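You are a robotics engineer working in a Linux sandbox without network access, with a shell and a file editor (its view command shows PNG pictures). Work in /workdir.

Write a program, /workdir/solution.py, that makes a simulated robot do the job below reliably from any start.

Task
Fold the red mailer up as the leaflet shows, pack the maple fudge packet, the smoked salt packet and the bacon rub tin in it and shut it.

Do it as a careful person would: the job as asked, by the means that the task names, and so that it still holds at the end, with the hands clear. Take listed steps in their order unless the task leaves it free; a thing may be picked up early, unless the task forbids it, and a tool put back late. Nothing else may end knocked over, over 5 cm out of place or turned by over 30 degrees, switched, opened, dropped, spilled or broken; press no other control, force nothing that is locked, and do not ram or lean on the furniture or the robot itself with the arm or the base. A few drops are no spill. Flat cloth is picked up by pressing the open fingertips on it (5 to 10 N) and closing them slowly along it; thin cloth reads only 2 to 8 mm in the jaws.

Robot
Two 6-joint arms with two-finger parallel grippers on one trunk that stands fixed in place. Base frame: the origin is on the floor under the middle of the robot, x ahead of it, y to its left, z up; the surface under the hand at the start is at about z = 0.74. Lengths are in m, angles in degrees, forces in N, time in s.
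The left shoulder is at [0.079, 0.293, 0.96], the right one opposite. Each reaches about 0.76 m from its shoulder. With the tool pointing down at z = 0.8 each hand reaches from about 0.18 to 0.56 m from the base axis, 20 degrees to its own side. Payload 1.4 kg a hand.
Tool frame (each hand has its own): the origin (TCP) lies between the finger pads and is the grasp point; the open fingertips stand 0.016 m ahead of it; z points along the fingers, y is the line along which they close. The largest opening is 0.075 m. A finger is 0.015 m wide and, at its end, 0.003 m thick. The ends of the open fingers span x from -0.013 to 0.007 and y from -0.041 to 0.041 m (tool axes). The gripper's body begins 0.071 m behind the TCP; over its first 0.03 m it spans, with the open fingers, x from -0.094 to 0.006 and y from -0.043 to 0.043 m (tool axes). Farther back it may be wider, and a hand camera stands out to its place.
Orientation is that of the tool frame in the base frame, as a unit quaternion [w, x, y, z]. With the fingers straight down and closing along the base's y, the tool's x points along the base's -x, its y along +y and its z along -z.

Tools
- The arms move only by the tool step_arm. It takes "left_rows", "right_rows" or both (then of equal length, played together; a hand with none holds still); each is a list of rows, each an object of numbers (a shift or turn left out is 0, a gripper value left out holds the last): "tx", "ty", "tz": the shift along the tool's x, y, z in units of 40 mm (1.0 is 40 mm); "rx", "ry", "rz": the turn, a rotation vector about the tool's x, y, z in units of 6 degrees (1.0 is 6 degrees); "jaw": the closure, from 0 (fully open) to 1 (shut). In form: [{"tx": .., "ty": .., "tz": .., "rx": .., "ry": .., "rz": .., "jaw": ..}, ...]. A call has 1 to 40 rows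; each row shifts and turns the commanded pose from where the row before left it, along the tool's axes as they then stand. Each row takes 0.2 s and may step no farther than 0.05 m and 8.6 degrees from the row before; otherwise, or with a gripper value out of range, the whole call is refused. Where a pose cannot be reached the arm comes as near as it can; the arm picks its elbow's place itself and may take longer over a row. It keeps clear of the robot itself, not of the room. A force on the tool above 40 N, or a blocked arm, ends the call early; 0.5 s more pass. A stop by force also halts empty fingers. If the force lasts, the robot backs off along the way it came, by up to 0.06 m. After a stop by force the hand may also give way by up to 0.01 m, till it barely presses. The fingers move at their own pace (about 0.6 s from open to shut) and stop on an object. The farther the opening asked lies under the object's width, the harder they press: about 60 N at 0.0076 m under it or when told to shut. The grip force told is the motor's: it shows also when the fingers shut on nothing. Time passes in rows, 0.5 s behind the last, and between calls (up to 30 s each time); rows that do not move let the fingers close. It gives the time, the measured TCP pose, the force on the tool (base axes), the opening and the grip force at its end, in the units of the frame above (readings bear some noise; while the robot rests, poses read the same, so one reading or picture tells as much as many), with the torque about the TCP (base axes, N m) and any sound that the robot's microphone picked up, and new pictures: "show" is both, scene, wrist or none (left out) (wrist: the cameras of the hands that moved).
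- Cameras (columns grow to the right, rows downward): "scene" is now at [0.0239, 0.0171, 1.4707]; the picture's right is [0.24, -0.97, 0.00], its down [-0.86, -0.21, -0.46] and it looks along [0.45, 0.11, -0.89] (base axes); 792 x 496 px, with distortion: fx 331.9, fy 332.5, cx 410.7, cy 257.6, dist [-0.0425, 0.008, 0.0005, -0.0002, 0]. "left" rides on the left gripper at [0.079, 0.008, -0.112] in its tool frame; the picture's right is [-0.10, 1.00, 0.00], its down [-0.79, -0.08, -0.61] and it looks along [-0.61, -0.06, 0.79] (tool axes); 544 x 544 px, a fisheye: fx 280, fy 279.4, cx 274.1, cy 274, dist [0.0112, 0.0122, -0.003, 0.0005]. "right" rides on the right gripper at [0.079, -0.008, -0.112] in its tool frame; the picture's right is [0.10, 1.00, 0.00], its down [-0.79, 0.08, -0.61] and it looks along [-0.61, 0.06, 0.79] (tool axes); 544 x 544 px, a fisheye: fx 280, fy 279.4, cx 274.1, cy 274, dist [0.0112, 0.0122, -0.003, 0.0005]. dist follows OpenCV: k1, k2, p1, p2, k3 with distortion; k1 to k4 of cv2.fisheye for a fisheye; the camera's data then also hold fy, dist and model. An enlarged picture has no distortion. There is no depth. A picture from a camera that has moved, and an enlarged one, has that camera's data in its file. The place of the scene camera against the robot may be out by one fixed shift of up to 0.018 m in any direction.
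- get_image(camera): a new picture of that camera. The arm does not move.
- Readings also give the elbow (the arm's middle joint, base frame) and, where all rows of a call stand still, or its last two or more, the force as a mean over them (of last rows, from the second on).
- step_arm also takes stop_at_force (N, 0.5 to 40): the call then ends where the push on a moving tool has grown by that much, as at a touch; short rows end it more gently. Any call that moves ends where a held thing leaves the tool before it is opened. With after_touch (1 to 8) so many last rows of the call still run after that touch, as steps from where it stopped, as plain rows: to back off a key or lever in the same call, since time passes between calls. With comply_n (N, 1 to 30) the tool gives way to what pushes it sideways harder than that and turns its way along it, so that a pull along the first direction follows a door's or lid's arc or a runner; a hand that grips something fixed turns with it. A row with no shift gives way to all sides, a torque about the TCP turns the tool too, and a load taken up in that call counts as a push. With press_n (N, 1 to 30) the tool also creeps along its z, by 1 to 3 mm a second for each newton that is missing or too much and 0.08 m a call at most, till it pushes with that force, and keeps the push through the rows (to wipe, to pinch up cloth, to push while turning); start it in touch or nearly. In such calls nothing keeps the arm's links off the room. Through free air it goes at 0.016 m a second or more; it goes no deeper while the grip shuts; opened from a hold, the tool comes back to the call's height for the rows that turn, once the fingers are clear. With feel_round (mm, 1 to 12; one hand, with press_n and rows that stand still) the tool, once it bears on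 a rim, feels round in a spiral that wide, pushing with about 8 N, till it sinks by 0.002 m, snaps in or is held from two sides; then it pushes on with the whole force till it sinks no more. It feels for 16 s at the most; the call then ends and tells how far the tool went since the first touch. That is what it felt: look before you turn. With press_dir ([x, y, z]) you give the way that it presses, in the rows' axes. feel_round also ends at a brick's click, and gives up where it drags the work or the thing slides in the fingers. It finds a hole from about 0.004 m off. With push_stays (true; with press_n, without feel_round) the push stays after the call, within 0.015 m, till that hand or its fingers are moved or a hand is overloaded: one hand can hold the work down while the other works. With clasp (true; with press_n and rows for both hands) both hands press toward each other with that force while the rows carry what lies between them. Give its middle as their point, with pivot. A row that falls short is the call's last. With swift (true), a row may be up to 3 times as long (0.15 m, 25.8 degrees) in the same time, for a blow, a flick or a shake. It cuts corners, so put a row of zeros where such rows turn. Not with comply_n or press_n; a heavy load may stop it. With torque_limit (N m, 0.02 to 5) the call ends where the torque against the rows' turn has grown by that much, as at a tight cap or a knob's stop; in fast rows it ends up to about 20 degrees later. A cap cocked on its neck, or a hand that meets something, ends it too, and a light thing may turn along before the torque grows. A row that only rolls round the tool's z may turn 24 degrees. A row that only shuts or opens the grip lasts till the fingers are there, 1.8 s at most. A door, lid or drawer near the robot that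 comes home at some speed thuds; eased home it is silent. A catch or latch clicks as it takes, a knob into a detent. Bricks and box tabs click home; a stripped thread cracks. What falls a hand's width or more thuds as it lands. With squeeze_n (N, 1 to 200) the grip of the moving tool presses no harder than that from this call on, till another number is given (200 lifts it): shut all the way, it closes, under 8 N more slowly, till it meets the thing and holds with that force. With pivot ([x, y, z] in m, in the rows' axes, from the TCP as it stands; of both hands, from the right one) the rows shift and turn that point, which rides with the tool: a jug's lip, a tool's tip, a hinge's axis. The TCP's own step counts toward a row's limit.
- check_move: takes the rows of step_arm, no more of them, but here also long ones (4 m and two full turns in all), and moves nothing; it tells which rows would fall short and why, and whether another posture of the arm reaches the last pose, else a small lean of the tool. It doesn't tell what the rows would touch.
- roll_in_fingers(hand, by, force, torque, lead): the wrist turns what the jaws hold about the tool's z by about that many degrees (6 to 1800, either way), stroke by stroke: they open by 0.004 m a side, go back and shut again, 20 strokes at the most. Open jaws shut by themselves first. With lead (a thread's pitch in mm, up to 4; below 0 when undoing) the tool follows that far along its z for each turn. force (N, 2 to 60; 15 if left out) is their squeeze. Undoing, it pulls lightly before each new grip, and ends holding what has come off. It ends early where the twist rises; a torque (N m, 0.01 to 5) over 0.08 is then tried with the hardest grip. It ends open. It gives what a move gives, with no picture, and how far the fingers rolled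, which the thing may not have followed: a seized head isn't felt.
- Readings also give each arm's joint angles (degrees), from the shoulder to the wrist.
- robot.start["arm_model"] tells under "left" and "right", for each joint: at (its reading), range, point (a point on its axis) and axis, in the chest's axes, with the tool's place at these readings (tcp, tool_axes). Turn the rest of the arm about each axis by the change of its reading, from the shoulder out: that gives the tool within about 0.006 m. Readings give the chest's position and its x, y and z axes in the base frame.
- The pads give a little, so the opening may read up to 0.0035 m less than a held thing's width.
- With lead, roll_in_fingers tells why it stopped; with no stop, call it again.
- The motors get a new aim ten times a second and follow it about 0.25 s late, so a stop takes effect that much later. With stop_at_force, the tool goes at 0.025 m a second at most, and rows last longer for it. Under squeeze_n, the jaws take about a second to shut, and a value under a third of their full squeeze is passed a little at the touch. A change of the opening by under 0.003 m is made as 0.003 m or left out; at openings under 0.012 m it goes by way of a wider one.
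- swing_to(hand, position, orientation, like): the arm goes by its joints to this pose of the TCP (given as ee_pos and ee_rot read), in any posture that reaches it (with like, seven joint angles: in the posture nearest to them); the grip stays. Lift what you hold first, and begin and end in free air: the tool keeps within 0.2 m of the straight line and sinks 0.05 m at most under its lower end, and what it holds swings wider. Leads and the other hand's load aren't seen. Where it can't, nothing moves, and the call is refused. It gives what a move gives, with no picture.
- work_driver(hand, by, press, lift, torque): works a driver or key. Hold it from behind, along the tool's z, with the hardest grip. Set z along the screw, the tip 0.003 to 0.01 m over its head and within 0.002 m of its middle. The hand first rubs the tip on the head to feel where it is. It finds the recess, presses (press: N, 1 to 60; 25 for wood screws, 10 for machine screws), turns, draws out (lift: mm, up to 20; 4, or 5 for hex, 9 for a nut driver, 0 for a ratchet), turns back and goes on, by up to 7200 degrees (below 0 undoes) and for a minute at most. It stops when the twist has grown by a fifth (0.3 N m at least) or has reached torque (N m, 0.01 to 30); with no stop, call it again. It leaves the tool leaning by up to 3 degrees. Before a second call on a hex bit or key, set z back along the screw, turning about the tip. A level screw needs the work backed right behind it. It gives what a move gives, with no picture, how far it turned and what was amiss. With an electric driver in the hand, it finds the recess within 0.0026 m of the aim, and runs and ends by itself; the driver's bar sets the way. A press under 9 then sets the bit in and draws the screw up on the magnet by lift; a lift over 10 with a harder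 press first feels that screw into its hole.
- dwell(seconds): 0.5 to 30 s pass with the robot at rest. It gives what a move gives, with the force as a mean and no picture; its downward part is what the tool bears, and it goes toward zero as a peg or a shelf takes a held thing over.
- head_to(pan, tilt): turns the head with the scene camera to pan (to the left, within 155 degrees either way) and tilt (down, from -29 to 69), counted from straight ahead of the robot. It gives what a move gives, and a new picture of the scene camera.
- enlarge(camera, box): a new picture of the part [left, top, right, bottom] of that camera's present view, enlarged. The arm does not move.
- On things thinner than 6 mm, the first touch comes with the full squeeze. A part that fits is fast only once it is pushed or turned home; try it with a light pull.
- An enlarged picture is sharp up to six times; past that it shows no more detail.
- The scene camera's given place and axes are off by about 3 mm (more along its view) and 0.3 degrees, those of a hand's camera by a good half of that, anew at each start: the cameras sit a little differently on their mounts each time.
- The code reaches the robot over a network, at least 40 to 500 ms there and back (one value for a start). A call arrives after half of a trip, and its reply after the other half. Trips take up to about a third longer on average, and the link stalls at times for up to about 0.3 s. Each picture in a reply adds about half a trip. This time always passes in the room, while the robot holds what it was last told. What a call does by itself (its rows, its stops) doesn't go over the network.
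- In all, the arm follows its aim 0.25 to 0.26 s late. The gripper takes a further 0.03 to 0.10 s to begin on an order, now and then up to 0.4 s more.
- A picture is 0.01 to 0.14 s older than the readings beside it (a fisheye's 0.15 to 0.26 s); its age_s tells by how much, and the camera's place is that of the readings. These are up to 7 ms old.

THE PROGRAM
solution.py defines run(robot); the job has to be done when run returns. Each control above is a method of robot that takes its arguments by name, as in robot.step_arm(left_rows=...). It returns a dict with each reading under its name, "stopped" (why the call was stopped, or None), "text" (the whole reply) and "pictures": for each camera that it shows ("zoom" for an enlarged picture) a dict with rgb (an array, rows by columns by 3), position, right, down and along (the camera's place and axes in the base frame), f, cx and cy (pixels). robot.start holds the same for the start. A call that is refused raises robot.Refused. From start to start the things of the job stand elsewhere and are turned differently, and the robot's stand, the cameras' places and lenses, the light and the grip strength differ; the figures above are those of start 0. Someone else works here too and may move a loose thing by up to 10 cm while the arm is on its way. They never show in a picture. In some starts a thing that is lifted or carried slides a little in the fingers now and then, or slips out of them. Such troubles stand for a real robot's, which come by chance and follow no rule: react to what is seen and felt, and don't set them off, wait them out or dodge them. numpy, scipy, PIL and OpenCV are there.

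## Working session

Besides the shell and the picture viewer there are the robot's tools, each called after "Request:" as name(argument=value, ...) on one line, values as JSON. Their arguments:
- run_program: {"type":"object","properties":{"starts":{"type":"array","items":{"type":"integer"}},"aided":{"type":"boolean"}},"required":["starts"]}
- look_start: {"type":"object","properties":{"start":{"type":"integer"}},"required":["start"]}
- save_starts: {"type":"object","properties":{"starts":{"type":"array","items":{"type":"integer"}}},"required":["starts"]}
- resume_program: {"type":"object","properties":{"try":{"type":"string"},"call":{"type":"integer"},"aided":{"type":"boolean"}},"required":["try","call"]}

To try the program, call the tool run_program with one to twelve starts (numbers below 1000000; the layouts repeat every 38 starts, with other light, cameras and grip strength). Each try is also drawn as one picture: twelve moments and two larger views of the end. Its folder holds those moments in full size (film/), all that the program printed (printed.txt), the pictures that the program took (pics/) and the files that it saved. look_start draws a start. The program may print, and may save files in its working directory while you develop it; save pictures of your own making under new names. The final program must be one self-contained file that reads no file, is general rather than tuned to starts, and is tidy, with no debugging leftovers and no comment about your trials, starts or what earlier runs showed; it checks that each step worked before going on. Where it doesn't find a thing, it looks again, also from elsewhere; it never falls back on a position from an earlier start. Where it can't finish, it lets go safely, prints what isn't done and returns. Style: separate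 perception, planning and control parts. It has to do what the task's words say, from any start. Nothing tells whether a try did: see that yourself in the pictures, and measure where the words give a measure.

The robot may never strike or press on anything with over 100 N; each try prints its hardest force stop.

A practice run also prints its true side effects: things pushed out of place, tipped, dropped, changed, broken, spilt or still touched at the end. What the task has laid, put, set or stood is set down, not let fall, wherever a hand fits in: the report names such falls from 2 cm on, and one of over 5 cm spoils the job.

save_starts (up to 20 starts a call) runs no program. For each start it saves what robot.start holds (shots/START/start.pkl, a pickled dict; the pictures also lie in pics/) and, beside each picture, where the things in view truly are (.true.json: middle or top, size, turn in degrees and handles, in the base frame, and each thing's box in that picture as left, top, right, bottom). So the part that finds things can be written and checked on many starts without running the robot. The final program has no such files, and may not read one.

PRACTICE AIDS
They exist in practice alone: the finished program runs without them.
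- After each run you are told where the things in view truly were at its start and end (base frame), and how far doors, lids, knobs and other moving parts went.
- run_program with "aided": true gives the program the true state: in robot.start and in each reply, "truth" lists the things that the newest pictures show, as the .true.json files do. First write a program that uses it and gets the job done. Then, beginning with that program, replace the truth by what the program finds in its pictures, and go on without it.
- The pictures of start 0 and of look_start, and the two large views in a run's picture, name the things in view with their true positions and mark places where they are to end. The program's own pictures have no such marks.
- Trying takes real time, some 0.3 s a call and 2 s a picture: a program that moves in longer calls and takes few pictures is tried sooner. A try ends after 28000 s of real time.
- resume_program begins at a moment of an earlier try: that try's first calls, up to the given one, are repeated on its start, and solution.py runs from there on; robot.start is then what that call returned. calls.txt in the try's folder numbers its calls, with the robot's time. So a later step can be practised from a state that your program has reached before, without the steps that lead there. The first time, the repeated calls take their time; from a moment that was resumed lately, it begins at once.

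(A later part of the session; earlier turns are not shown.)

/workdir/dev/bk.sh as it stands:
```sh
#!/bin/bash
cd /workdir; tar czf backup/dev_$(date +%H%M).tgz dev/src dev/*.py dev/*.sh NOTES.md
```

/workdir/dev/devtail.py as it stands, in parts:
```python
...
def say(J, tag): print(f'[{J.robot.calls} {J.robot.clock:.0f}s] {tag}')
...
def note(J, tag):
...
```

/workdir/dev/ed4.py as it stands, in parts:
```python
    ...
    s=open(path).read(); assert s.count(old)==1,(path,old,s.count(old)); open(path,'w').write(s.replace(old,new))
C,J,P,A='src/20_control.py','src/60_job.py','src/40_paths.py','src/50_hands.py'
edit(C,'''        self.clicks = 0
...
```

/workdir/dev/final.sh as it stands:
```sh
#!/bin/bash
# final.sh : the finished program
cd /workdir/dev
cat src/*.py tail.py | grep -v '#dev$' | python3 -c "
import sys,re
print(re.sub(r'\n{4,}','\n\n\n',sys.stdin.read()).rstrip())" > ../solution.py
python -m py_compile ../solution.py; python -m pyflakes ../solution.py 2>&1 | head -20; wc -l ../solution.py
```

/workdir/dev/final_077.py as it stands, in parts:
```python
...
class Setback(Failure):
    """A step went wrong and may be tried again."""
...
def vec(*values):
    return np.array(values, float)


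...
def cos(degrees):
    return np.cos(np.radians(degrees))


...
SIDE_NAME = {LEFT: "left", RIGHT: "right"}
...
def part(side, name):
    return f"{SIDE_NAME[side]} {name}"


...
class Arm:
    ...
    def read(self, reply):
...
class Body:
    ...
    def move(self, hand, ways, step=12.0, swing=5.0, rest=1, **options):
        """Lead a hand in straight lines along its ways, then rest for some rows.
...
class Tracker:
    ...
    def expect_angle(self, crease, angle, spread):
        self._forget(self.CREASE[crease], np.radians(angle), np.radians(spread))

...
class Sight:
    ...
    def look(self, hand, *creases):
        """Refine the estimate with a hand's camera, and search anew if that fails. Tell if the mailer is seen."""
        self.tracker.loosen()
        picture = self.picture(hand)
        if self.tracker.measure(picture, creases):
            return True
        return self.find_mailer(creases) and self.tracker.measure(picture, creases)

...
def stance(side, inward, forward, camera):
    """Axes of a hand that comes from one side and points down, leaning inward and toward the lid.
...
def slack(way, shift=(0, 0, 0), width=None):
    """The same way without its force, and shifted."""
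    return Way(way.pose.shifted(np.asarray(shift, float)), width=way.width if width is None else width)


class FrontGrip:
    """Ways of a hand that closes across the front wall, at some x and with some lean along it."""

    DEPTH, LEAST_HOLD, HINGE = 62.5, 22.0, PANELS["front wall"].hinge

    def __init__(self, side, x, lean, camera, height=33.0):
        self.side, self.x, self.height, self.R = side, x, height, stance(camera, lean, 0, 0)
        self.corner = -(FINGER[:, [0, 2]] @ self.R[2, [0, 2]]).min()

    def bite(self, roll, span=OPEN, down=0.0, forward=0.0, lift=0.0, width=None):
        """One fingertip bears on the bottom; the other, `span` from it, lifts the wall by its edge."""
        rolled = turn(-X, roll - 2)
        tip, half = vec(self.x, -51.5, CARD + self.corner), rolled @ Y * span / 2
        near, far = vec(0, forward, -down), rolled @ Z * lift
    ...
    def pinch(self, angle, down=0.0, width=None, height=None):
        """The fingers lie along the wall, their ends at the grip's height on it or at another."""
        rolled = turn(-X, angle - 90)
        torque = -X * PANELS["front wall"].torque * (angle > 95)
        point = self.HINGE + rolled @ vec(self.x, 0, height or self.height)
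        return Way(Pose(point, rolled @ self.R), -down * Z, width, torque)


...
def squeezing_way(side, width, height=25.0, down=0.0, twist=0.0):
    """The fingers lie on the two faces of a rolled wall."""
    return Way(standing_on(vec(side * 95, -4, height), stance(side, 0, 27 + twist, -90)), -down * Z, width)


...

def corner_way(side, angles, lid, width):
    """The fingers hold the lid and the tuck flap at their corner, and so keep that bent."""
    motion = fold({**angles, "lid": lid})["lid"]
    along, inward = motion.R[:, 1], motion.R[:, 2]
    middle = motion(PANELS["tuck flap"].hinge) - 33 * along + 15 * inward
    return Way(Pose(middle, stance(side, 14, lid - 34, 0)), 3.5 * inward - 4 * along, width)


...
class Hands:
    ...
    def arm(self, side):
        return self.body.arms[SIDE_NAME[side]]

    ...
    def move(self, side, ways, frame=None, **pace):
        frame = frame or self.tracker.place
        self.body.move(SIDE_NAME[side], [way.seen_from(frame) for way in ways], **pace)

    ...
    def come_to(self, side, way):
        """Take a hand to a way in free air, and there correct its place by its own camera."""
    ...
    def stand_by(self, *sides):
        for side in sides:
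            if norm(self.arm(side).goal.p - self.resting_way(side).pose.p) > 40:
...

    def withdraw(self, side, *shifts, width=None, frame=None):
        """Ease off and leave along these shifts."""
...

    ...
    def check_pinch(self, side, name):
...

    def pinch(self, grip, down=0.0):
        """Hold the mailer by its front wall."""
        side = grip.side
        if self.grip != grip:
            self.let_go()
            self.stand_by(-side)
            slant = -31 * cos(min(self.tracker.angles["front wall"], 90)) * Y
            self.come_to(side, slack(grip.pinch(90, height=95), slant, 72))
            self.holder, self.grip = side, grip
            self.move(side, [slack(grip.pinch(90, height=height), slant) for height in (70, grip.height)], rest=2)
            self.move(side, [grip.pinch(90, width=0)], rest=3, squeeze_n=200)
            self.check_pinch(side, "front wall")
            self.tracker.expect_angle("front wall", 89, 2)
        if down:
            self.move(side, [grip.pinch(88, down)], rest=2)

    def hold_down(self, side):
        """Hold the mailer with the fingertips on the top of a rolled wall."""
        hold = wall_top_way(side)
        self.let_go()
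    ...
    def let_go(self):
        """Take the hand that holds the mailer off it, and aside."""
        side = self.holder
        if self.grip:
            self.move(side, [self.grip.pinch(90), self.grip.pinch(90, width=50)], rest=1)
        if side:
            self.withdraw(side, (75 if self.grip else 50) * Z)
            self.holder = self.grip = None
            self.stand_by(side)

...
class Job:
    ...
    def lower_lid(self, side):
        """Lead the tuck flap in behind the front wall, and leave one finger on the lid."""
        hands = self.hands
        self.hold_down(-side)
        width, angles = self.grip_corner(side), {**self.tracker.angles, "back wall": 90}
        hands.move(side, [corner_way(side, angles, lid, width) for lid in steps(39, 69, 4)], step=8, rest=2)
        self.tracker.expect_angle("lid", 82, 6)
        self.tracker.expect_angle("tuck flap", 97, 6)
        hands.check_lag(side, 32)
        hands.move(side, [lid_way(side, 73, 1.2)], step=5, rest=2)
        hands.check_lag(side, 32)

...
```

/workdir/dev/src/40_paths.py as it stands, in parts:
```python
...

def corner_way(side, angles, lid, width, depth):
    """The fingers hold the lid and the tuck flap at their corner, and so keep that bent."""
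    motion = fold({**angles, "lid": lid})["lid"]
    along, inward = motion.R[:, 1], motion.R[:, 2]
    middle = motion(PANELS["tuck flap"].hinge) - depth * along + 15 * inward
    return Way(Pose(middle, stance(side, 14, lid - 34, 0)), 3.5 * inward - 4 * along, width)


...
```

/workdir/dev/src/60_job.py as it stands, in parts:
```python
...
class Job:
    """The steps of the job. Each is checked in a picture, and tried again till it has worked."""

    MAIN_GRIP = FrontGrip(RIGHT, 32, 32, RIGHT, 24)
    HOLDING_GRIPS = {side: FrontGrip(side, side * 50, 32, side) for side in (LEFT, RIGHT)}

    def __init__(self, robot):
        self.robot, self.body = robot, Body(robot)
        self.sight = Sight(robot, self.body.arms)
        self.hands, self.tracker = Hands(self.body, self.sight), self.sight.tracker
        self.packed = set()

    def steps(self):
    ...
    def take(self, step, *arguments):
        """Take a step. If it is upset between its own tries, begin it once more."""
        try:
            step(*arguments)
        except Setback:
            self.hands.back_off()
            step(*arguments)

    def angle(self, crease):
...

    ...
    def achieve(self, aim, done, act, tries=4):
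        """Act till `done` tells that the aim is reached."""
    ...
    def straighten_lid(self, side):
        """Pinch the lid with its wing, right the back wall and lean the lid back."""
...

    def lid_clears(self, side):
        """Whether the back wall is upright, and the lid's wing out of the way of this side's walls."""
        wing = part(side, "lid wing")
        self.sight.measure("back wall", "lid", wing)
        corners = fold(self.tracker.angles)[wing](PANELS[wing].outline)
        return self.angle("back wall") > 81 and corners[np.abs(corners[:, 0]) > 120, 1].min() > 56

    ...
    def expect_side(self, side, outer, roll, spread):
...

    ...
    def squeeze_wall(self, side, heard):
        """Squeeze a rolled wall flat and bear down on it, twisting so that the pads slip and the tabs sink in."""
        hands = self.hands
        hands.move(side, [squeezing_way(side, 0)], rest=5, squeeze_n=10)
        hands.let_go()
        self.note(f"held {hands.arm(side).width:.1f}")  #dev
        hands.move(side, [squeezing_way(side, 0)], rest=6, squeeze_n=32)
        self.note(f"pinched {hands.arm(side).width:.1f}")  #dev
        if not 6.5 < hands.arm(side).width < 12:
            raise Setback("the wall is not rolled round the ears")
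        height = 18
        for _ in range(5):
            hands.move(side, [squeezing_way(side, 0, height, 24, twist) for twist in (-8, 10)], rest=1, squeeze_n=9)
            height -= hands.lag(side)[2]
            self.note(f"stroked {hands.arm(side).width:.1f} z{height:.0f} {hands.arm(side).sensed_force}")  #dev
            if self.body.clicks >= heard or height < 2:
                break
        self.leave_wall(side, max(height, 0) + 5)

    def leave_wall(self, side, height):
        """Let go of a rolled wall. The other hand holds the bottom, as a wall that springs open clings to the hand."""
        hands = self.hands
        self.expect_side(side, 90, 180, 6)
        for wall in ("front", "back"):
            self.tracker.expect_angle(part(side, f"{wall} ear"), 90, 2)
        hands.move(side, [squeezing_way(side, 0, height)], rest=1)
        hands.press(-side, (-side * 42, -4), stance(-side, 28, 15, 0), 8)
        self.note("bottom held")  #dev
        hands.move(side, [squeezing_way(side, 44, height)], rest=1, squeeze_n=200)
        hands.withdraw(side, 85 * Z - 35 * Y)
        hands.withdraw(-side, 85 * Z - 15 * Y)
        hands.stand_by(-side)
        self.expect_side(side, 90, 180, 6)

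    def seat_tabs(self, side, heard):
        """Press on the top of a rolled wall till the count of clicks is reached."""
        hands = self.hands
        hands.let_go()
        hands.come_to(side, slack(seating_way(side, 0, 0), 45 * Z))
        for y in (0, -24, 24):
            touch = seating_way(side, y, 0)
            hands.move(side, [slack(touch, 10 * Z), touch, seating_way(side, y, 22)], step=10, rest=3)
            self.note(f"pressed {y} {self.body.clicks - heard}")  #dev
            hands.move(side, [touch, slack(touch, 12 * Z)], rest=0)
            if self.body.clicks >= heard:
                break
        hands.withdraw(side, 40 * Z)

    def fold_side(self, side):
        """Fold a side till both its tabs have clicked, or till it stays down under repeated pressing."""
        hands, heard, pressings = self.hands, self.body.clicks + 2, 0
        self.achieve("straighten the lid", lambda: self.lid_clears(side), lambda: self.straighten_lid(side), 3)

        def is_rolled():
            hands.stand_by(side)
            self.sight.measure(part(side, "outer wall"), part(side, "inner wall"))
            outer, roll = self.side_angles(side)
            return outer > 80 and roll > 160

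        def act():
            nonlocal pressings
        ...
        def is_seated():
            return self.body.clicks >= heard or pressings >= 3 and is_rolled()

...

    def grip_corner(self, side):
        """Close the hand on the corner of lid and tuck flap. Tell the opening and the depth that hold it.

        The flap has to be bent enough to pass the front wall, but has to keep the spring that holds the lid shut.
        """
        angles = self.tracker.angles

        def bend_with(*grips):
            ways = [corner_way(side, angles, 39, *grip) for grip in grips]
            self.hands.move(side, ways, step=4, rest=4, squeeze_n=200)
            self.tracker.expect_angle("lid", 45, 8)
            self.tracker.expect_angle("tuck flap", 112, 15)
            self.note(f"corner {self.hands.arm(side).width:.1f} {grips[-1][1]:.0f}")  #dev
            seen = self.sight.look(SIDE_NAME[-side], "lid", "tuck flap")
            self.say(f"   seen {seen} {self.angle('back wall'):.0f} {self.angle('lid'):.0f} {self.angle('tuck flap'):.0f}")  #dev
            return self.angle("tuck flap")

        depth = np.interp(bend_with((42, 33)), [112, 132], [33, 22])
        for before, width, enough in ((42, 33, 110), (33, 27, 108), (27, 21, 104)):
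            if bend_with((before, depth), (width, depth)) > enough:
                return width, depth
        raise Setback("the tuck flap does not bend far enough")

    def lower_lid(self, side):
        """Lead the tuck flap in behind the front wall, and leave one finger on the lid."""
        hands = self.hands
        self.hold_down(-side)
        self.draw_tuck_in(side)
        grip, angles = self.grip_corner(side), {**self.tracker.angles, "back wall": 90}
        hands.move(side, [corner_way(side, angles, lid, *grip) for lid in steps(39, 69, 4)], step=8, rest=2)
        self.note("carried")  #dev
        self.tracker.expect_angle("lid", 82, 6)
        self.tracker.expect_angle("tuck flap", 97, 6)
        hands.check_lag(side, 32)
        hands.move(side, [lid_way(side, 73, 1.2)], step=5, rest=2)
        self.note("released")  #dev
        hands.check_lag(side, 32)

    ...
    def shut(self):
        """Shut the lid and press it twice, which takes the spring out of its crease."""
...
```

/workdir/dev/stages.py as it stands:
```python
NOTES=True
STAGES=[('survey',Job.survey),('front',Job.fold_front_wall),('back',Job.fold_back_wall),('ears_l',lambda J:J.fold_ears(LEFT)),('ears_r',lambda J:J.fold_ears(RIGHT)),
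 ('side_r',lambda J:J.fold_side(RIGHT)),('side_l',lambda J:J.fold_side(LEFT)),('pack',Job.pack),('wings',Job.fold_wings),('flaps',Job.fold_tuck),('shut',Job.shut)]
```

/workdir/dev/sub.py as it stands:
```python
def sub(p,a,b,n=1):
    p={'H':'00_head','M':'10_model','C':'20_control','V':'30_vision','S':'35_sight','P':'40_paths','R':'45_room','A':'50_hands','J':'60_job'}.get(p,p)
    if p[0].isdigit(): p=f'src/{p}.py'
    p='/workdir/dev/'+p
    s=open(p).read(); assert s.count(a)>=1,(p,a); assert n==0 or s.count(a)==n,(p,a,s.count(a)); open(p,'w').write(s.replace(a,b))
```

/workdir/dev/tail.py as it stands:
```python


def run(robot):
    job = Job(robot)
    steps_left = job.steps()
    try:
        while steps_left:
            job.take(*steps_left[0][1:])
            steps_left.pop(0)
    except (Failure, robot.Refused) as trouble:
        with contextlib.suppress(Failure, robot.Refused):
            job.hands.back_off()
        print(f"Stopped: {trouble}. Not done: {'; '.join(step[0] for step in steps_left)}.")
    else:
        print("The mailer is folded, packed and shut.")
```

```bash
cd /workdir/dev && for s in 760 793 800 801 802; do echo "#### $s"; sed -n '/=== ears_r/,/=== side_l/p' ../runs/080_start$s/log.txt | grep -v "journey" | cut -c1-170; grep -h "OFF\|STOPPED\|While\|CHEAT" ../runs/080_start$s/log.txt | cut -c1-200; done; sed -n '440,460p' ../runs/080_start802/calls.txt | cut -c1-200
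```

```text
#### 760
=== ears_r call 233
[234 570s]   measured bw~78 l~6 rlw~10 | 
[234 570s] straighten the lid
[239 585s]   lid pinched: rlw=3
[240 587s]   lid bent: bw=92 l=-15 at[390. -11. -96.   0.]
[245 601s]   measured bw~88 l~-8 rlw~5 | bw=85 l=-3 rlw=8
[245 601s] fold the right side
[246 601s]   measured row~-0 riw~-1 | 
[252 618s]   wedged: row=6 rwt=3 riw=3 at[385.  -5. -98.   0.]
[253 623s]   outer up: row=89 rwt=6 rerr[-7. -4.  3.]
[254 627s]   half rolled: rbe=100 rwt=87 riw=14 rerr[ 2. -8. -5.]
   STOPPED 255 fold_side>roll_side>move>move stopped in row 12 (right hand): the held thing left the tool; the comm [-0.6, 1.5, 3.3] [-0.2, 0.2, 0.3]
[257 635s]   rolled: rfe=89 rbe=89 riw=75 rerr[-8.  1.  4.]
   TEXT 260 left hand out of reach, approached as far as the arm can: row 6 (row 6: the arm would meet the other arm; short by 0.009 m and 0.0 degrees)
While trying to fold the right side: the left hand fell short
[265 655s] fold the right side
[266 655s]   measured row~51 riw~59 | row=51 rwt=51 riw=64 at[ 373.    9. -100.    0.]
[276 672s] carried -1 -50 3 to [400.   0.   0.] -90
[277 672s]   measured  | fw=90 at[396.  -8. -92.   0.]
[281 684s]   half rolled: row=90 rerr[ 0. -3. -8.]
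[282 688s]   rolled: rwt=67 riw=96 rerr[-7. -1.  1.]
[286 698s]   held 8.9: rwt=74 riw=106 rerr[ 2. -3. -5.]
[287 700s]   pinched 8.5: 
   TEXT 288 heard: click, click
[288 704s]   stroked 9.2 z-1 [ 2.  2. 18.]: rwt=82 riw=99 at[392.  -4. -93.   1.] rerr[  3. -17. -19.]
   TEXT 290 left hand out of reach, approached as far as the arm can: row 15 (row 15: the arm would meet the other arm; short by 0.018 m and 2.0 degrees)
While trying to fold the right side: the left hand fell short
=== side_r call 295
[296 724s]   measured bw~88 l~-4 llw~-0 rwt~93(TRUE 81) | bw=88 at[400.  -3. -93.   0.]
[296 724s] fold the left side
[297 724s]   measured low~-0 liw~-0 rwt~94(TRUE 81) | 
[298 724s]   measured rwt~94(TRUE 81) | 
[312 755s]   wedged: low=4 at[397.  -8. -93.   3.]
[313 760s]   outer up: low=89 lwt=5 liw=4 lerr[6. 1. 3.]
[314 764s]   half rolled: lwt=93 liw=19 lerr[-7. -8. -8.]
   STOPPED 315 fold_side>roll_side>move>move stopped in row 12 (left hand): the held thing left the tool; the comma [-0.9, 0.5, 0.2] [-1.3, -1.5, 1.3]
[317 772s]   rolled: fw=87 lfe=89 lbe=89 lwt=76 liw=95
[321 782s]   held 9.2: fw=91 lwt=80 liw=101
[322 784s]   pinched 8.9: 
   TEXT 323 heard: click, click
[323 789s]   stroked 9.2 z-1 [ 2. -3. 16.]: lwt=83 liw=98 at[390.  -3. -92.   0.] lerr[ -6. -22. -19.]
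[327 799s]   bottom held: at[400. -10. -93.   0.] rerr[ 5. -7. -1.]
[334 818s]   pressed 0 0: lwt=90 liw=90
=== side_l call 337
   STOPPED 255 fold_side>roll_side>move>move stopped in row 12 (right hand): the held thing left the tool; the comm [-0.6, 1.5, 3.3] [-0.2, 0.2, 0.3]
While trying to fold the right side: the left hand fell short
While trying to fold the right side: the left hand fell short
   STOPPED 315 fold_side>roll_side>move>move stopped in row 12 (left hand): the held thing left the tool; the comma [-0.9, 0.5, 0.2] [-1.3, -1.5, 1.3]
   OFF left [ 7. -1.  9.]
#### 793
=== ears_r call 240
[241 529s]   measured bw~78 l~6 rlw~11 | 
[241 529s] straighten the lid
[246 542s]   lid pinched: l=3 rlw=3
[247 544s]   lid bent: bw=92 l=-17 at[376.   1. -91.   1.]
[252 557s]   measured bw~87 l~-9 rlw~6 | bw=85 l=-5 rlw=9
[252 557s] fold the right side
[253 557s]   measured row~-0 riw~-1 | 
[259 571s]   wedged: row=5 at[372.   6. -92.   0.]
[260 576s]   outer up: row=88 rwt=6 riw=5 rerr[-7. -3.  2.]
[261 579s]   half rolled: rwt=92 riw=14 rerr[  3. -10.  -8.]
   STOPPED 262 fold_side>roll_side>move>move stopped in row 12 (right hand): the held thing left the tool; the comm [-0.4, 1.3, 2.0] [1.6, 0.4, -1.1]
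[264 587s]   rolled: rfe=89 rwt=81 riw=86 rerr[-8.  1.  2.]
[268 596s]   held 9.2: fw=91 rwt=69 riw=111
[269 598s]   pinched 8.7: 
[270 602s]   stroked 9.4 z-3 [-2.  4. 20.]: rwt=77 riw=103 at[365.   2. -92.   0.] rerr[  5. -15. -21.]
   TEXT 272 left hand out of reach, approached as far as the arm can: row 12 (row 12: the arm would meet the other arm; short by 0.01 m and 0.0 degrees)
While trying to fold the right side: the left hand fell short
[277 620s] fold the right side
[278 620s]   measured row~90 rwt~90(TRUE 76) riw~96 | at[374.   7. -91.   0.]
[282 633s]   held 9.0: at[374.  16. -90.   0.] rerr[-6.  3.  3.]
[283 635s]   pinched 8.8:  rerr[-6.  3.  3.]
   TEXT 284 heard: click, click
[284 639s]   stroked 9.5 z-3 [ 0.  4. 18.]: rwt=83 riw=98 at[372.  10. -91.   0.] rerr[  3. -10. -21.]
[288 647s]   bottom held: bw=88 lerr[-1. -7. -1.]
[295 664s]   pressed 0 0: rwt=90 riw=90
=== side_r call 298
[299 670s]   measured bw~87 l~-4 llw~1 | 
[299 670s] fold the left side
[300 670s]   measured low~0 liw~-1 | 
[310 686s] carried 1 50 2 to [400.   0.   0.] -90
[311 686s]   measured  | at[393.  -3. -91.   0.]
[317 698s]   wedged: low=4 at[386.  -9. -90.   3.] lerr[-1. -5. -4.]
[318 703s]   outer up: low=88 lwt=5 liw=4 lerr[ 6. -5. -2.]
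[319 706s]   half rolled: lwt=96 liw=11 lerr[-3. -8. -7.]
   STOPPED 320 fold_side>roll_side>move>move stopped in row 12 (left hand): the held thing left the tool; the comma [-1.0, 0.0, -0.8] [-0.7, -1.2, 2.7]
[322 714s]   rolled: fw=88 lfe=89 lbe=89 lwt=85 liw=81 lerr[9. 3. 4.]
[326 723s]   held 9.2: fw=91 lwt=73 liw=107
[327 725s]   pinched 8.7: 
   TEXT 328 heard: click, click
[328 729s]   stroked 9.4 z-3 [ 0. -2. 22.]: lwt=84 liw=96 at[375.   1. -90.   0.] lerr[-11. -20. -21.]
[332 738s]   bottom held: at[387.  -9. -90.   0.] rerr[ 3. -5. -3.]
[339 754s]   pressed 0 0: lwt=91 liw=90
=== side_l call 342
   STOPPED 262 fold_side>roll_side>move>move stopped in row 12 (right hand): the held thing left the tool; the comm [-0.4, 1.3, 2.0] [1.6, 0.4, -1.1]
While trying to fold the right side: the left hand fell short
   STOPPED 320 fold_side>roll_side>move>move stopped in row 12 (left hand): the held thing left the tool; the comma [-1.0, 0.0, -0.8] [-0.7, -1.2, 2.7]
   STOPPED 464 shut>lower_lid>move>move stopped in row 11 (right hand): the held thing left the tool; the comm [0.2, 0.2, 2.3] [-0.7, 0.8, 1.4]
#### 800
=== ears_r call 204
[205 528s]   measured bw~76 l~3 rlw~9 | 
[205 528s] straighten the lid
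[210 543s]   lid pinched: rlw=3 at[397.  -6. -91.   0.] rerr[-0. -0. -6.]
[211 545s]   lid bent: bw=92 l=-16 at[391.  -6. -92.   0.]
[216 559s]   measured bw~84 l~-4 rlw~8 | bw=84 l=-4 rlw=8
[216 559s] fold the right side
[217 559s]   measured row~-1 riw~-0 | 
[223 576s]   wedged: row=4 at[389.  -1. -93.   0.]
[224 581s]   outer up: row=87 rwt=6 riw=5 rerr[-6. -0.  4.]
[225 585s]   half rolled: rbe=96 rwt=88 riw=16 rerr[ 3. -9. -8.]
[226 588s]   rolled: rfe=89 rbe=89 rwt=96 riw=65 rerr[-13.  -2.   6.]
[230 599s]   held 19.4: rwt=85 riw=82 at[390.  -5. -93.   1.] rerr[-4. -4. -2.]
[231 602s]   pinched 8.5: row=90 rwt=68 riw=112
   TEXT 232 heard: click, click
[232 606s]   stroked 9.5 z-4 [ 2.  3. 17.]: bw=88 rwt=84 riw=96 rerr[  6. -15. -22.]
[236 616s]   bottom held:  lerr[-3. -5. -3.]
[243 635s]   pressed 0 0: rwt=90 riw=90
=== side_r call 246
[247 642s]   measured bw~87 l~-4 llw~0 | 
[247 642s] fold the left side
[248 642s]   measured low~-0 liw~-1 | 
[263 674s]   wedged: low=4 at[386.  -8. -93.   3.] lerr[ 0. -4. -5.]
[264 679s]   outer up: low=89 lwt=5 liw=4 lerr[ 6. -2. -0.]
[265 683s]   half rolled: low=86 lwt=94 liw=13 lerr[-3. -8. -7.]
[266 686s]   rolled: lfe=89 lbe=89 low=89 lwt=97 liw=64 lerr[11. -0.  7.]
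[270 696s]   held 20.1: lwt=86 liw=79
[271 699s]   pinched 8.8: lwt=77 liw=104
   TEXT 272 heard: click, click
[272 703s]   stroked 9.5 z-5 [ 1. -3. 21.]: lwt=86 liw=94 at[376.  -1. -92.   0.] lerr[ -7. -26. -23.]
[276 713s]   bottom held: at[391.  -9. -92.   1.]
[283 733s]   pressed 0 0: lwt=90 liw=90 lerr[ -1.  -9. -10.]
=== side_l call 286
   STOPPED 30 fold_front_wall>raise_front_wall>bite>move>move stopped in row 4 (right hand): the force on the tool passed its limit  [-0.3, -1.1, -0.3] [0.1, -1.6, 2.9]
#### 801
=== ears_r call 262
[263 633s]   measured bw~75 l~7 rlw~9 | 
[263 633s] straighten the lid
[268 648s]   lid pinched: rlw=3
[269 650s]   lid bent: bw=92 l=-16 at[393.  -1. -91.   0.]
[274 664s]   measured bw~88 l~-8 rlw~5 | bw=85 l=-3 rlw=9
[274 664s] fold the right side
[275 664s]   measured row~-0 riw~-1 | 
[281 680s]   wedged: row=4 at[385.   7. -91.   0.]
[282 685s]   outer up: row=86 rwt=6 riw=5 rerr[-6.  2.  2.]
[283 689s]   half rolled: rbe=99 row=90 rwt=88 riw=14 rerr[ 3. -7. -6.]
   STOPPED 284 fold_side>roll_side>move>move stopped in row 12 (right hand): the held thing left the tool; the comm [-1.0, 1.4, 2.3] [-1.5, 0.1, 2.5]
[286 697s]   rolled: rfe=89 rbe=89 rwt=97 riw=64 rerr[-13.  -0.   7.]
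[290 708s]   held 19.1: rwt=85 riw=81 at[386.   3. -91.   0.]
[291 710s]   pinched 8.6: fw=85 rwt=66 riw=114
   TEXT 292 heard: click, click
[292 714s]   stroked 9.3 z-4 [ 3.  5. 14.]: fw=88 bw=87 rwt=83 riw=97 at[380.   1. -92.   0.] rerr[  6. -16. -22.]
[296 724s]   bottom held: at[385.   1. -91.   0.]
[303 743s]   pressed 0 0: rwt=91 riw=90
=== side_r call 306
[307 750s]   measured bw~88 l~-4 llw~0 | 
[307 750s] fold the left side
[308 750s]   measured low~0 liw~-1 | 
[323 779s]   wedged: low=3 at[383.  -6. -92.   3.]
[324 785s]   outer up: low=88 lwt=5 liw=4 lerr[ 7. -3. -1.]
[325 788s]   half rolled: lwt=95 liw=13 lerr[-3. -8. -9.]
[326 792s]   rolled: lfe=89 lwt=98 liw=63 lerr[14. -4.  4.]
[330 802s]   held 20.9: lwt=86 liw=80 at[384.  -2. -92.   2.] lerr[ 5. -6. -6.]
[331 804s]   pinched 8.7: lwt=74 liw=107 lerr[ 2. -4. -4.]
   TEXT 332 heard: click, click
[332 808s]   stroked 9.3 z-4 [ 3. -4. 17.]: lwt=85 liw=96 lerr[ -5. -14. -22.]
[336 819s]   bottom held:  lerr[-1. -6. -2.] rerr[ 1. -6. -3.]
[343 838s]   pressed 0 0: lwt=95 liw=86
=== side_l call 346
   STOPPED 284 fold_side>roll_side>move>move stopped in row 12 (right hand): the held thing left the tool; the comm [-1.0, 1.4, 2.3] [-1.5, 0.1, 2.5]
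   OFF left [ 5. -6.  9.]
#### 802
=== ears_r call 200
[201 452s]   measured bw~74 l~7 rlw~8 | 
[201 452s] straighten the lid
[206 465s]   lid pinched: rlw=2
[207 467s]   lid bent: fw=89 bw=92 l=-16
[212 480s]   measured bw~83 l~-4 rlw~6 | bw=83 l=-3 rlw=8
[212 480s] fold the right side
[213 480s]   measured row~-0 riw~-0 | 
[219 493s]   wedged: row=4 at[398.   9. -89.   0.]
[220 499s]   outer up: row=87 rwt=5 riw=5 rerr[-6. -1.  1.]
[221 502s]   half rolled: rwt=85 riw=19 rerr[  4. -11.  -7.]
[222 505s]   rolled: rfe=90 rbe=89 rwt=89 riw=75 rerr[-12.  -3.   3.]
[226 514s]   held 8.8: row=90 rwt=70 riw=110 at[400.   4. -90.   3.] rerr[ 0. -6. -5.]
[227 516s]   pinched 8.4:  rerr[ 0. -6. -5.]
[228 520s]   stroked 8.4 z7 [-0.  2. 24.]:  rerr[  7. -13. -11.]
   TEXT 229 heard: click, click
[229 523s]   stroked 9.2 z-6 [ 0.  1. 23.]: bw=88 rwt=81 riw=99 at[396.   0. -89.   0.] rerr[  7. -17. -13.]
[233 532s]   bottom held: at[402.   3. -89.   0.] rerr[ 3. -4. -5.]
[240 549s]   pressed 0 0: rwt=90 riw=90 rerr[ -1.  -8. -11.]
=== side_r call 243
[244 555s]   measured bw~87 l~-2 llw~0 | 
[244 555s] fold the left side
[245 555s]   measured low~-0 liw~-1 | 
[260 580s]   wedged: low=4 at[400.  -2. -88.   4.]
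[261 586s]   outer up: low=88 lwt=5 liw=4 lerr[ 7. -2.  2.]
[262 589s]   half rolled: lwt=95 liw=13 lerr[-3. -6. -7.]
   STOPPED 263 fold_side>roll_side>move>move stopped in row 12 (left hand): the held thing left the tool; the comma [-0.8, 0.3, -0.6] [-0.2, -1.4, 3.1]
[265 596s]   rolled: lfe=89 lwt=84 liw=83 lerr[10.  4.  4.]
[269 606s]   held 9.2: lwt=75 liw=106
[270 608s]   pinched 8.4: 
[271 612s]   stroked 8.8 z8 [ 0. -2. 24.]: lwt=77 liw=103 at[394.   0. -88.   1.] lerr[ -3. -10. -10.]
   TEXT 272 heard: click, click
[272 615s]   stroked 9.2 z-4 [-0. -1. 23.]: lwt=82 liw=98 lerr[ -4. -14. -12.]
[276 624s]   bottom held:  rerr[ 4. -8. -4.]
[283 641s]   pressed 0 0: lwt=91 liw=90
=== side_l call 286
   STOPPED 263 fold_side>roll_side>move>move stopped in row 12 (left hand): the held thing left the tool; the comma [-0.8, 0.3, -0.6] [-0.2, -1.4, 3.1]
   OFF right [ 7. -1.  8.]
   STOPPED 419 shut>lower_lid>grip_corner>move>move stopped in row 4 (right hand): the held thing left the tool; the comma [-0.7, 2.3, 2.2] [0.8, 0.0, 1.6]
440 954.8 s get_image
441 959.6 s step_arm
442 963.0 s step_arm
443 963.1 s get_image
444 966.8 s step_arm
445 966.9 s enlarge
446 967.1 s enlarge
447 982.7 s dwell
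448 984.7 s step_arm
449 988.1 s step_arm
450 991.2 s step_arm
451 991.3 s get_image
452 996.2 s step_arm
453 996.3 s enlarge
454 996.5 s enlarge
```

```bash
cd /workdir/dev && cat > ed6.py <<'EOF'
from sub import sub
# holding grips come and go slantwise, away from the other arm
sub('P','''    """Ways of a hand that closes across the front wall, at some x and with some lean along it."""
''','''    """Ways of a hand that closes across the front wall, at some x and with some lean along it.

    It comes and goes from above, at a slope along the wall that can keep it away from the other arm.
    """
''')
sub('P','''    def __init__(self, side, x, lean, camera, height=33.0):
        self.side, self.x, self.height, self.R = side, x, height, stance(camera, lean, 0, 0)
''','''    def __init__(self, side, x, lean, camera, height=33.0, slope=0.0):
        self.side, self.x, self.height, self.R = side, x, height, stance(camera, lean, 0, 0)
        self.upward = vec(slope, 0, 1)
''')
sub('P','''        point = self.HINGE + rolled @ vec(self.x, 0, height or self.height)
''','''        above = (height or self.height) - self.height
        point = self.HINGE + rolled @ (vec(self.x, 0, self.height) + above * self.upward)
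''')
sub('J','FrontGrip(side, side * 50, 32, side) for','FrontGrip(side, side * 50, 32, side, slope=side * 0.45) for')
sub('A','''        side = grip.side
        if self.grip != grip:
            self.let_go()
            self.stand_by(-side)
            slant = -31 * cos(min(self.tracker.angles["front wall"], 90)) * Y
            self.come_to(side, slack(grip.pinch(90, height=95), slant, 72))
            self.holder, self.grip = side, grip
            self.move(side, [slack(grip.pinch(90, height=height), slant) for height in (70, grip.height)], rest=2)
            self.move(side, [grip.pinch(90, width=0)], rest=3, squeeze_n=200)
            self.check_pinch(side, "front wall")
            self.tracker.expect_angle("front wall", 89, 2)
        if down:
            self.move(side, [grip.pinch(88, down)], rest=2)
''','''        if self.grip != grip:
            self.let_go()
            self.stand_by(-grip.side)
            self.close_on_front_wall(grip)
        if down:
            self.move(grip.side, [grip.pinch(88, down)], rest=2)

    def close_on_front_wall(self, grip):
        side, slant = grip.side, -31 * cos(min(self.tracker.angles["front wall"], 90)) * Y
        self.come_to(side, slack(grip.pinch(90, height=95), slant, 72))
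        self.holder, self.grip = side, grip
        self.move(side, [slack(grip.pinch(90, height=height), slant) for height in (70, grip.height)], rest=2)
        self.move(side, [grip.pinch(90, width=0)], rest=3, squeeze_n=200)
        self.check_pinch(side, "front wall")
        self.tracker.expect_angle("front wall", 89, 2)
''')
sub('A',"self.withdraw(side, (75 if self.grip else 50) * Z)","self.withdraw(side, 75 * self.grip.upward if self.grip else 50 * Z)")
sub('J','''        self.leave_wall(side, max(height, 0) + 5)
''','''        self.leave_wall(side, max(height, 0) + 5, self.body.clicks >= heard)
''')
s=open('src/60_job.py').read()
a=s.index('    def leave_wall('); b=s.index('    def seat_tabs(')
print(s[a:b])
s=s[:a]+'''    def leave_wall(self, side, height, caught):
        """Let go of a rolled wall. One whose tabs have not caught may cling to the hand, so the mailer is held."""
        hands, grip = self.hands, self.HOLDING_GRIPS[-side]
        self.expect_side(side, 90, 180, 6)
        for wall in ("front", "back"):
            self.tracker.expect_angle(part(side, f"{wall} ear"), 90, 2)
        hands.move(side, [squeezing_way(side, 0, height)], rest=0)
        if not caught:
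            hands.close_on_front_wall(grip)
            hands.pinch(grip, 8)
            self.note("front wall held")  #dev
        hands.move(side, [squeezing_way(side, 44, height)], rest=1, squeeze_n=200)
        hands.withdraw(side, 85 * Z - 35 * Y)
        self.expect_side(side, 90, 180, 6)

'''+s[b:]
a=s.index('    def grip_corner('); b=s.index('    def lower_lid(')
s=s[:a]+'''    def grip_corner(self, side):
        """Close the hand little by little on the corner of lid and tuck flap, and tell the opening that holds it.

        The flap has to be bent enough to pass the front wall, but has to keep the spring that holds the lid shut.
        """
        angles = self.tracker.angles
        for width, enough in ((49, 114), (43, 114), (38, 114), (33, 110), (27, 108), (21, 104)):
            self.hands.move(side, [corner_way(side, angles, 39, width)], step=4, rest=4, squeeze_n=200)
            self.tracker.expect_angle("lid", 45, 8)
            self.tracker.expect_angle("tuck flap", 112, 15)
            self.note(f"corner {self.hands.arm(side).width:.1f}")  #dev
            self.sight.look(SIDE_NAME[-side], "lid", "tuck flap")
            self.say(f"   seen {self.angle('back wall'):.0f} {self.angle('lid'):.0f} {self.angle('tuck flap'):.0f}")  #dev
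            if self.angle("tuck flap") > enough:
                return width
        raise Setback("the tuck flap does not bend far enough")

'''+s[b:]
open('src/60_job.py','w').write(s)
sub('J','''        grip, angles = self.grip_corner(side), {**self.tracker.angles, "back wall": 90}
        hands.move(side, [corner_way(side, angles, lid, *grip) for''','''        width, angles = self.grip_corner(side), {**self.tracker.angles, "back wall": 90}
        hands.move(side, [corner_way(side, angles, lid, width) for''')
sub('P','def corner_way(side, angles, lid, width, depth):','def corner_way(side, angles, lid, width):')
sub('P','- depth * along + 15 * inward','- 33 * along + 15 * inward')
# straightening: ask less after each try
sub('J','''    def lid_clears(self, side):
        """Whether the back wall is upright, and''','''    def lid_clears(self, side, upright):
        """Whether the back wall is as upright as this, and''')
sub('J','self.angle("back wall") > 81 and corners','self.angle("back wall") > upright and corners')
sub('J','''        self.achieve("straighten the lid", lambda: self.lid_clears(side), lambda: self.straighten_lid(side), 3)
''','''        demands = iter((81, 78, 75, 72))  # the wall rises less with each try, and the rolled side rights it fully
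        self.achieve("straighten the lid", lambda: self.lid_clears(side, next(demands)),
                     lambda: self.straighten_lid(side), 3)
''')
sub('J','''            return self.body.clicks >= heard or pressings >= 3 and is_rolled()''','''            return pressings >= 1 and self.body.clicks >= heard or pressings >= 3 and is_rolled()''')
sub('J','''        """Take a step. If it is upset between its own tries, begin it once more."""
        try:
            step(*arguments)
        except Setback:
''','''        """Take a step. If it fails, take the hands away and begin it once more."""
        try:
            step(*arguments)
        except Failure as failure:
            print(f"Beginning a step again: {failure}")
''')
EOF
python ed6.py; grep -n "squeezing_way(side, 44" dev/final_077.py final_077.py 2>/dev/null; sed -n '/def squeeze_wall/,/def seat_tabs/p' final_077.py; sed -n '/def fold_side/,/packing/p' src/60_job.py
```

```text
    def leave_wall(self, side, height):
        """Let go of a rolled wall. The other hand holds the bottom, as a wall that springs open clings to the hand."""
        hands = self.hands
        self.expect_side(side, 90, 180, 6)
        for wall in ("front", "back"):
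            self.tracker.expect_angle(part(side, f"{wall} ear"), 90, 2)
        hands.move(side, [squeezing_way(side, 0, height)], rest=1)
        hands.press(-side, (-side * 42, -4), stance(-side, 28, 15, 0), 8)
        self.note("bottom held")  #dev
        hands.move(side, [squeezing_way(side, 44, height)], rest=1, squeeze_n=200)
        hands.withdraw(side, 85 * Z - 35 * Y)
        hands.withdraw(-side, 85 * Z - 15 * Y)
        hands.stand_by(-side)
        self.expect_side(side, 90, 180, 6)


final_077.py:2273:        hands.move(side, [squeezing_way(side, 44, max(height, 0) + 5)], rest=1, squeeze_n=200)
final_077.py:2307:                hands.come_to(side, slack(squeezing_way(side, 44), 85 * Z - 35 * Y))
final_077.py:2308:                hands.move(side, [squeezing_way(side, 44)], rest=2)
    def squeeze_wall(self, side, heard):
        """Squeeze a rolled wall flat and bear down on it, twisting so that the pads slip and the tabs sink in."""
        hands = self.hands
        hands.move(side, [squeezing_way(side, 0)], rest=5, squeeze_n=10)
        hands.let_go()
        hands.move(side, [squeezing_way(side, 0)], rest=6, squeeze_n=32)
        if not 6.5 < hands.arm(side).width < 12:
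            raise Setback("the wall is not rolled round the ears")
        height = 18
        for _ in range(5):
            hands.move(side, [squeezing_way(side, 0, height, 24, twist) for twist in (-8, 10)], rest=1, squeeze_n=9)
            height -= hands.lag(side)[2]
            if self.body.clicks >= heard or height < 2:
                break
        hands.move(side, [squeezing_way(side, 0, max(height, 0) + 5)], rest=1)
        hands.move(side, [squeezing_way(side, 44, max(height, 0) + 5)], rest=1, squeeze_n=200)
        hands.withdraw(side, 85 * Z - 35 * Y)
        self.expect_side(side, 90, 180, 6)
        for wall in ("front", "back"):
            self.tracker.expect_angle(part(side, f"{wall} ear"), 90, 2)

    def seat_tabs(self, side, heard):
    def fold_side(self, side):
        """Fold a side till both its tabs have clicked, or till it stays down under repeated pressing."""
        hands, heard, pressings = self.hands, self.body.clicks + 2, 0
        demands = iter((81, 78, 75, 72))  # the wall rises less with each try, and the rolled side rights it fully
        self.achieve("straighten the lid", lambda: self.lid_clears(side, next(demands)),
                     lambda: self.straighten_lid(side), 3)

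        def is_rolled():
            hands.stand_by(side)
            self.sight.measure(part(side, "outer wall"), part(side, "inner wall"))
            outer, roll = self.side_angles(side)
            return outer > 80 and roll > 160

        def act():
            nonlocal pressings
            if is_rolled():
                hands.let_go()
                hands.come_to(side, slack(squeezing_way(side, 44), 85 * Z - 35 * Y))
                hands.move(side, [squeezing_way(side, 44)], rest=2)
            else:
                pressings = 0
                self.roll_side(side)
            self.squeeze_wall(side, heard)
            if self.body.clicks >= heard or is_rolled():
                self.seat_tabs(side, heard)
                pressings += 1
            hands.stand_by(side)

        def is_seated():
            return pressings >= 1 and self.body.clicks >= heard or pressings >= 3 and is_rolled()

        self.achieve(f"fold the {SIDE_NAME[side]} side", is_seated, act, 7)
        self.expect_side(side, 90, 180, 2)

    # ---------------------------------------------------------------- packing
```

```bash
cd /workdir/dev && python - <<'EOF'
from sub import sub
sub('J',"hands.move(side, [squeezing_way(side, 0, height)], rest=0)","hands.move(side, [squeezing_way(side, 0, height)], rest=1)")
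EOF
cat mock.py | head -80; timeout 200 python mock.py 0 11 2>&1 | grep -v journey | tail -30
```

```text
"""kinematic dry run: the world does what the program expects.  python mock.py layouts..."""
import sys,glob,pickle,json,time,traceback
for _f in sorted(glob.glob('/workdir/dev/src/*.py')): exec(compile(open(_f).read(),_f,'exec'))
np.set_printoptions(precision=0,suppress=True,linewidth=200)
def truth_of(n):
    o={}
    for f in glob.glob(f'/workdir/shots/{n}/pics/*.true.json'):
        j=json.load(open(f))
        for t in (j if isinstance(j,list) else j['things']): o[t['name']]=t
    return o
VERB=len(sys.argv)==2
def where(): return '>'.join(f.name for f in traceback.extract_stack() if f.name not in('achieve','__init__') and (hasattr(Job,f.name) or hasattr(Hands,f.name)))[-50:]
class Mock:
    def __init__(s,n): s.start=pickle.load(open(f'/workdir/shots/{n}/start.pkl','rb'));s.T=truth_of(n);s.n=int(n);s.clock=0;s.calls=0;s.held={};s.low=(99,'')
    def reply(s):
        r=dict(stopped=None,text='');w=where();s.calls+=1
        for h,a in J.body.arms.items():
            p=a.chain.forward(a.goal_q)[0]@Pose(-16*Z);x,y,z,ww=Rotation.from_matrix(p.R).as_quat()
            r[f'{h}_ee_pos']=(p.p+740*Z)/1000;r[f'{h}_ee_rot']=[ww,x,y,z];q=np.zeros(7);q[Chain.JOINTS]=np.degrees(a.goal_q);r[f'{h}_joint angles']=q
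            wd=max(a.width_sent,2.2)
            for i,pl in J.sight.items.items():
                if a.width_sent<1 and 'pick_up' in w and norm(pl.p-a.goal.p)<25: s.held[h]=i
            if a.width_sent>1: s.held.pop(h,None)
            if h in s.held: wd=s.held[h].width-1.5
            r[f'{h}_width']=wd/1000;r[f'{h}_contact_force']=[0,0,0]
            if a.load[2]<-9 and 'seat_tabs' in w: r['text']='heard click click'
            if 'squeeze_wall' in w and a.width_sent<1: r[f'{h}_width']=.0085
        return r
    def step_arm(s,**k):
        s.clock+=.2*max(len(k.get('left_rows',[])),len(k.get('right_rows',[])))+.8;return s.reply()
    def dwell(s,seconds): s.clock+=seconds;return s.reply()
    def head_to(s,**k): pass
def say(J,t):
    if VERB or t.startswith(('park','carried','bite grip','drag')): print(f'[{J.robot.calls} {J.robot.clock:.0f}s]',t)
Job.say=say;Job.item_note=lambda J,t:None;Job.note=lambda J,t:None
_solve=Arm.solve;MISSED={}
def solve(s,pose,q=None):
    q,m=_solve(s,pose,q)
    if m>3 and sys._getframe(1).f_code.co_name.startswith('rows') and m>MISSED.get(where(),0)+10: MISSED[where()]=m;print('   MISS',s.name,round(m),pose.p.round(),np.degrees(q).round(),where())
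    return q,m
Arm.solve=solve
def find_mailer(s,creases=(),anywhere=False):
    m=J.robot.T['red mailer'];s.overview=Picture('scene',J.robot.start['pictures']['scene']);tr=s.tracker
    tr.expect_place(Pose.flat(m['centre'][0]*1000,m['centre'][1]*1000,m['yaw']),5,2)
    a={h:Arm(h,J.robot.start) for h in HANDS};t=Tracker(a);t.restore(tr.snapshot());t.fit(s.overview)
    s.table=Table(s.overview,t.spheres(),mailer_mask(BENCH,s.overview.pose.p,t.panel_places()))
    fs=[f for f in sorted(glob.glob('/workdir/runs/05[3-9]*/c_survey.pkl')+glob.glob('/workdir/runs/0[6-9]*/c_survey.pkl')) if int(f.split('start')[1].split('/')[0])%38==J.robot.n]
    if fs: vars(s.table).update(pickle.load(open(fs[-1],'rb'))['table'])
    else: print('   (no survey)')
    for i in ITEMS:
        m=J.robot.T.get(i.name)
        s.items[i]=Pose.flat(m['centre'][0]*1000,m['centre'][1]*1000,m['yaw']) if m else Pose.flat(450,-400+130*ITEMS.index(i)*0+800*(i is FUDGE),0)
    return True
Sight.find_mailer=find_mailer;Sight.map_table=lambda s:None
for f in('picture','look','measure','close_up'): setattr(Sight,f,lambda s,*a,**k:True)
Sight.find_item=Sight.check_item=lambda s,*a,**k:True
_drag=Hands.drag
def drag(s,item,shift):
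    say(J,f'drag {item and item.name} by {shift}');_drag(s,item,shift)
    if item: s.sight.items[item]=s.sight.items[item].shifted(shift)
    else: s.tracker.expect_place(s.tracker.place.shifted(shift*.8),5,2)
changes=lambda J:''
Hands.drag=drag
try: exec(open('/workdir/dev/mock_extra.py').read())
except FileNotFoundError: pass
exec(open('/workdir/dev/stages.py').read())
for n in sys.argv[1:]:
    print('####',n);J=Job(Mock(n));t=time.time();MISSED.clear()
    try:
        for name,f in STAGES: f(J)
    except Failure as e: print('FAILURE',e)
    except Exception: traceback.print_exc(file=sys.stdout)
    print(f'end {J.robot.calls} calls {J.robot.clock:.0f}s cpu {time.time()-t:.0f}')
#### 0
[2 7s] park maple fudge packet [357. 304.   0.] 168 -> [428. 352.   0.] 180
[11 26s] park smoked salt packet [566. 141.   0.] 49 -> [524. 376.   0.] 90
[20 50s] park bacon rub tin [ 506. -276.    0.] 109 -> [ 428. -356.    0.] 180
[29 75s] bite grip -1 70 ease -5 R[-10.   0.  -3.]
[29 75s] drag None by [54. 10.  0.]
[33 89s] bite grip -1 32 ease 11 R[-10.   0.  -3.]
[61 177s] carried 1 32 5 to [400.   0.   0.] -112
[99 327s] carried 1 50 4 to [400.   0.   0.] -90
   hold_down [0. 0. 0.]
end 315 calls 976s cpu 11
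#### 11
[2 7s] drag maple fudge packet by [-11.  89.   0.]
[6 25s] park smoked salt packet [545. 285.   0.] 72 -> [560. 328.   0.] 90
[15 46s] park bacon rub tin [ 229. -168.    0.] 146 -> [ 356. -344.    0.] 115
[24 68s] bite grip 1 -32 ease 16 R[10.  0. -3.]
[52 158s] carried 1 32 6 to [400.   0.   0.] -112
[90 313s] carried 1 50 4 to [400.   0.   0.] -90
[214 665s] park maple fudge packet [633. 167.   0.] 46 -> [488. 256.   0.] 0
   hold_down [-0.  0.  0.]
end 315 calls 997s cpu 17
```

```bash
cd /workdir/dev && ./bk.sh; ./final.sh 2>&1 | tail -1; awk 'length>120' ../solution.py; cp ../solution.py final_081.py
```

```text
2548 ../solution.py
```

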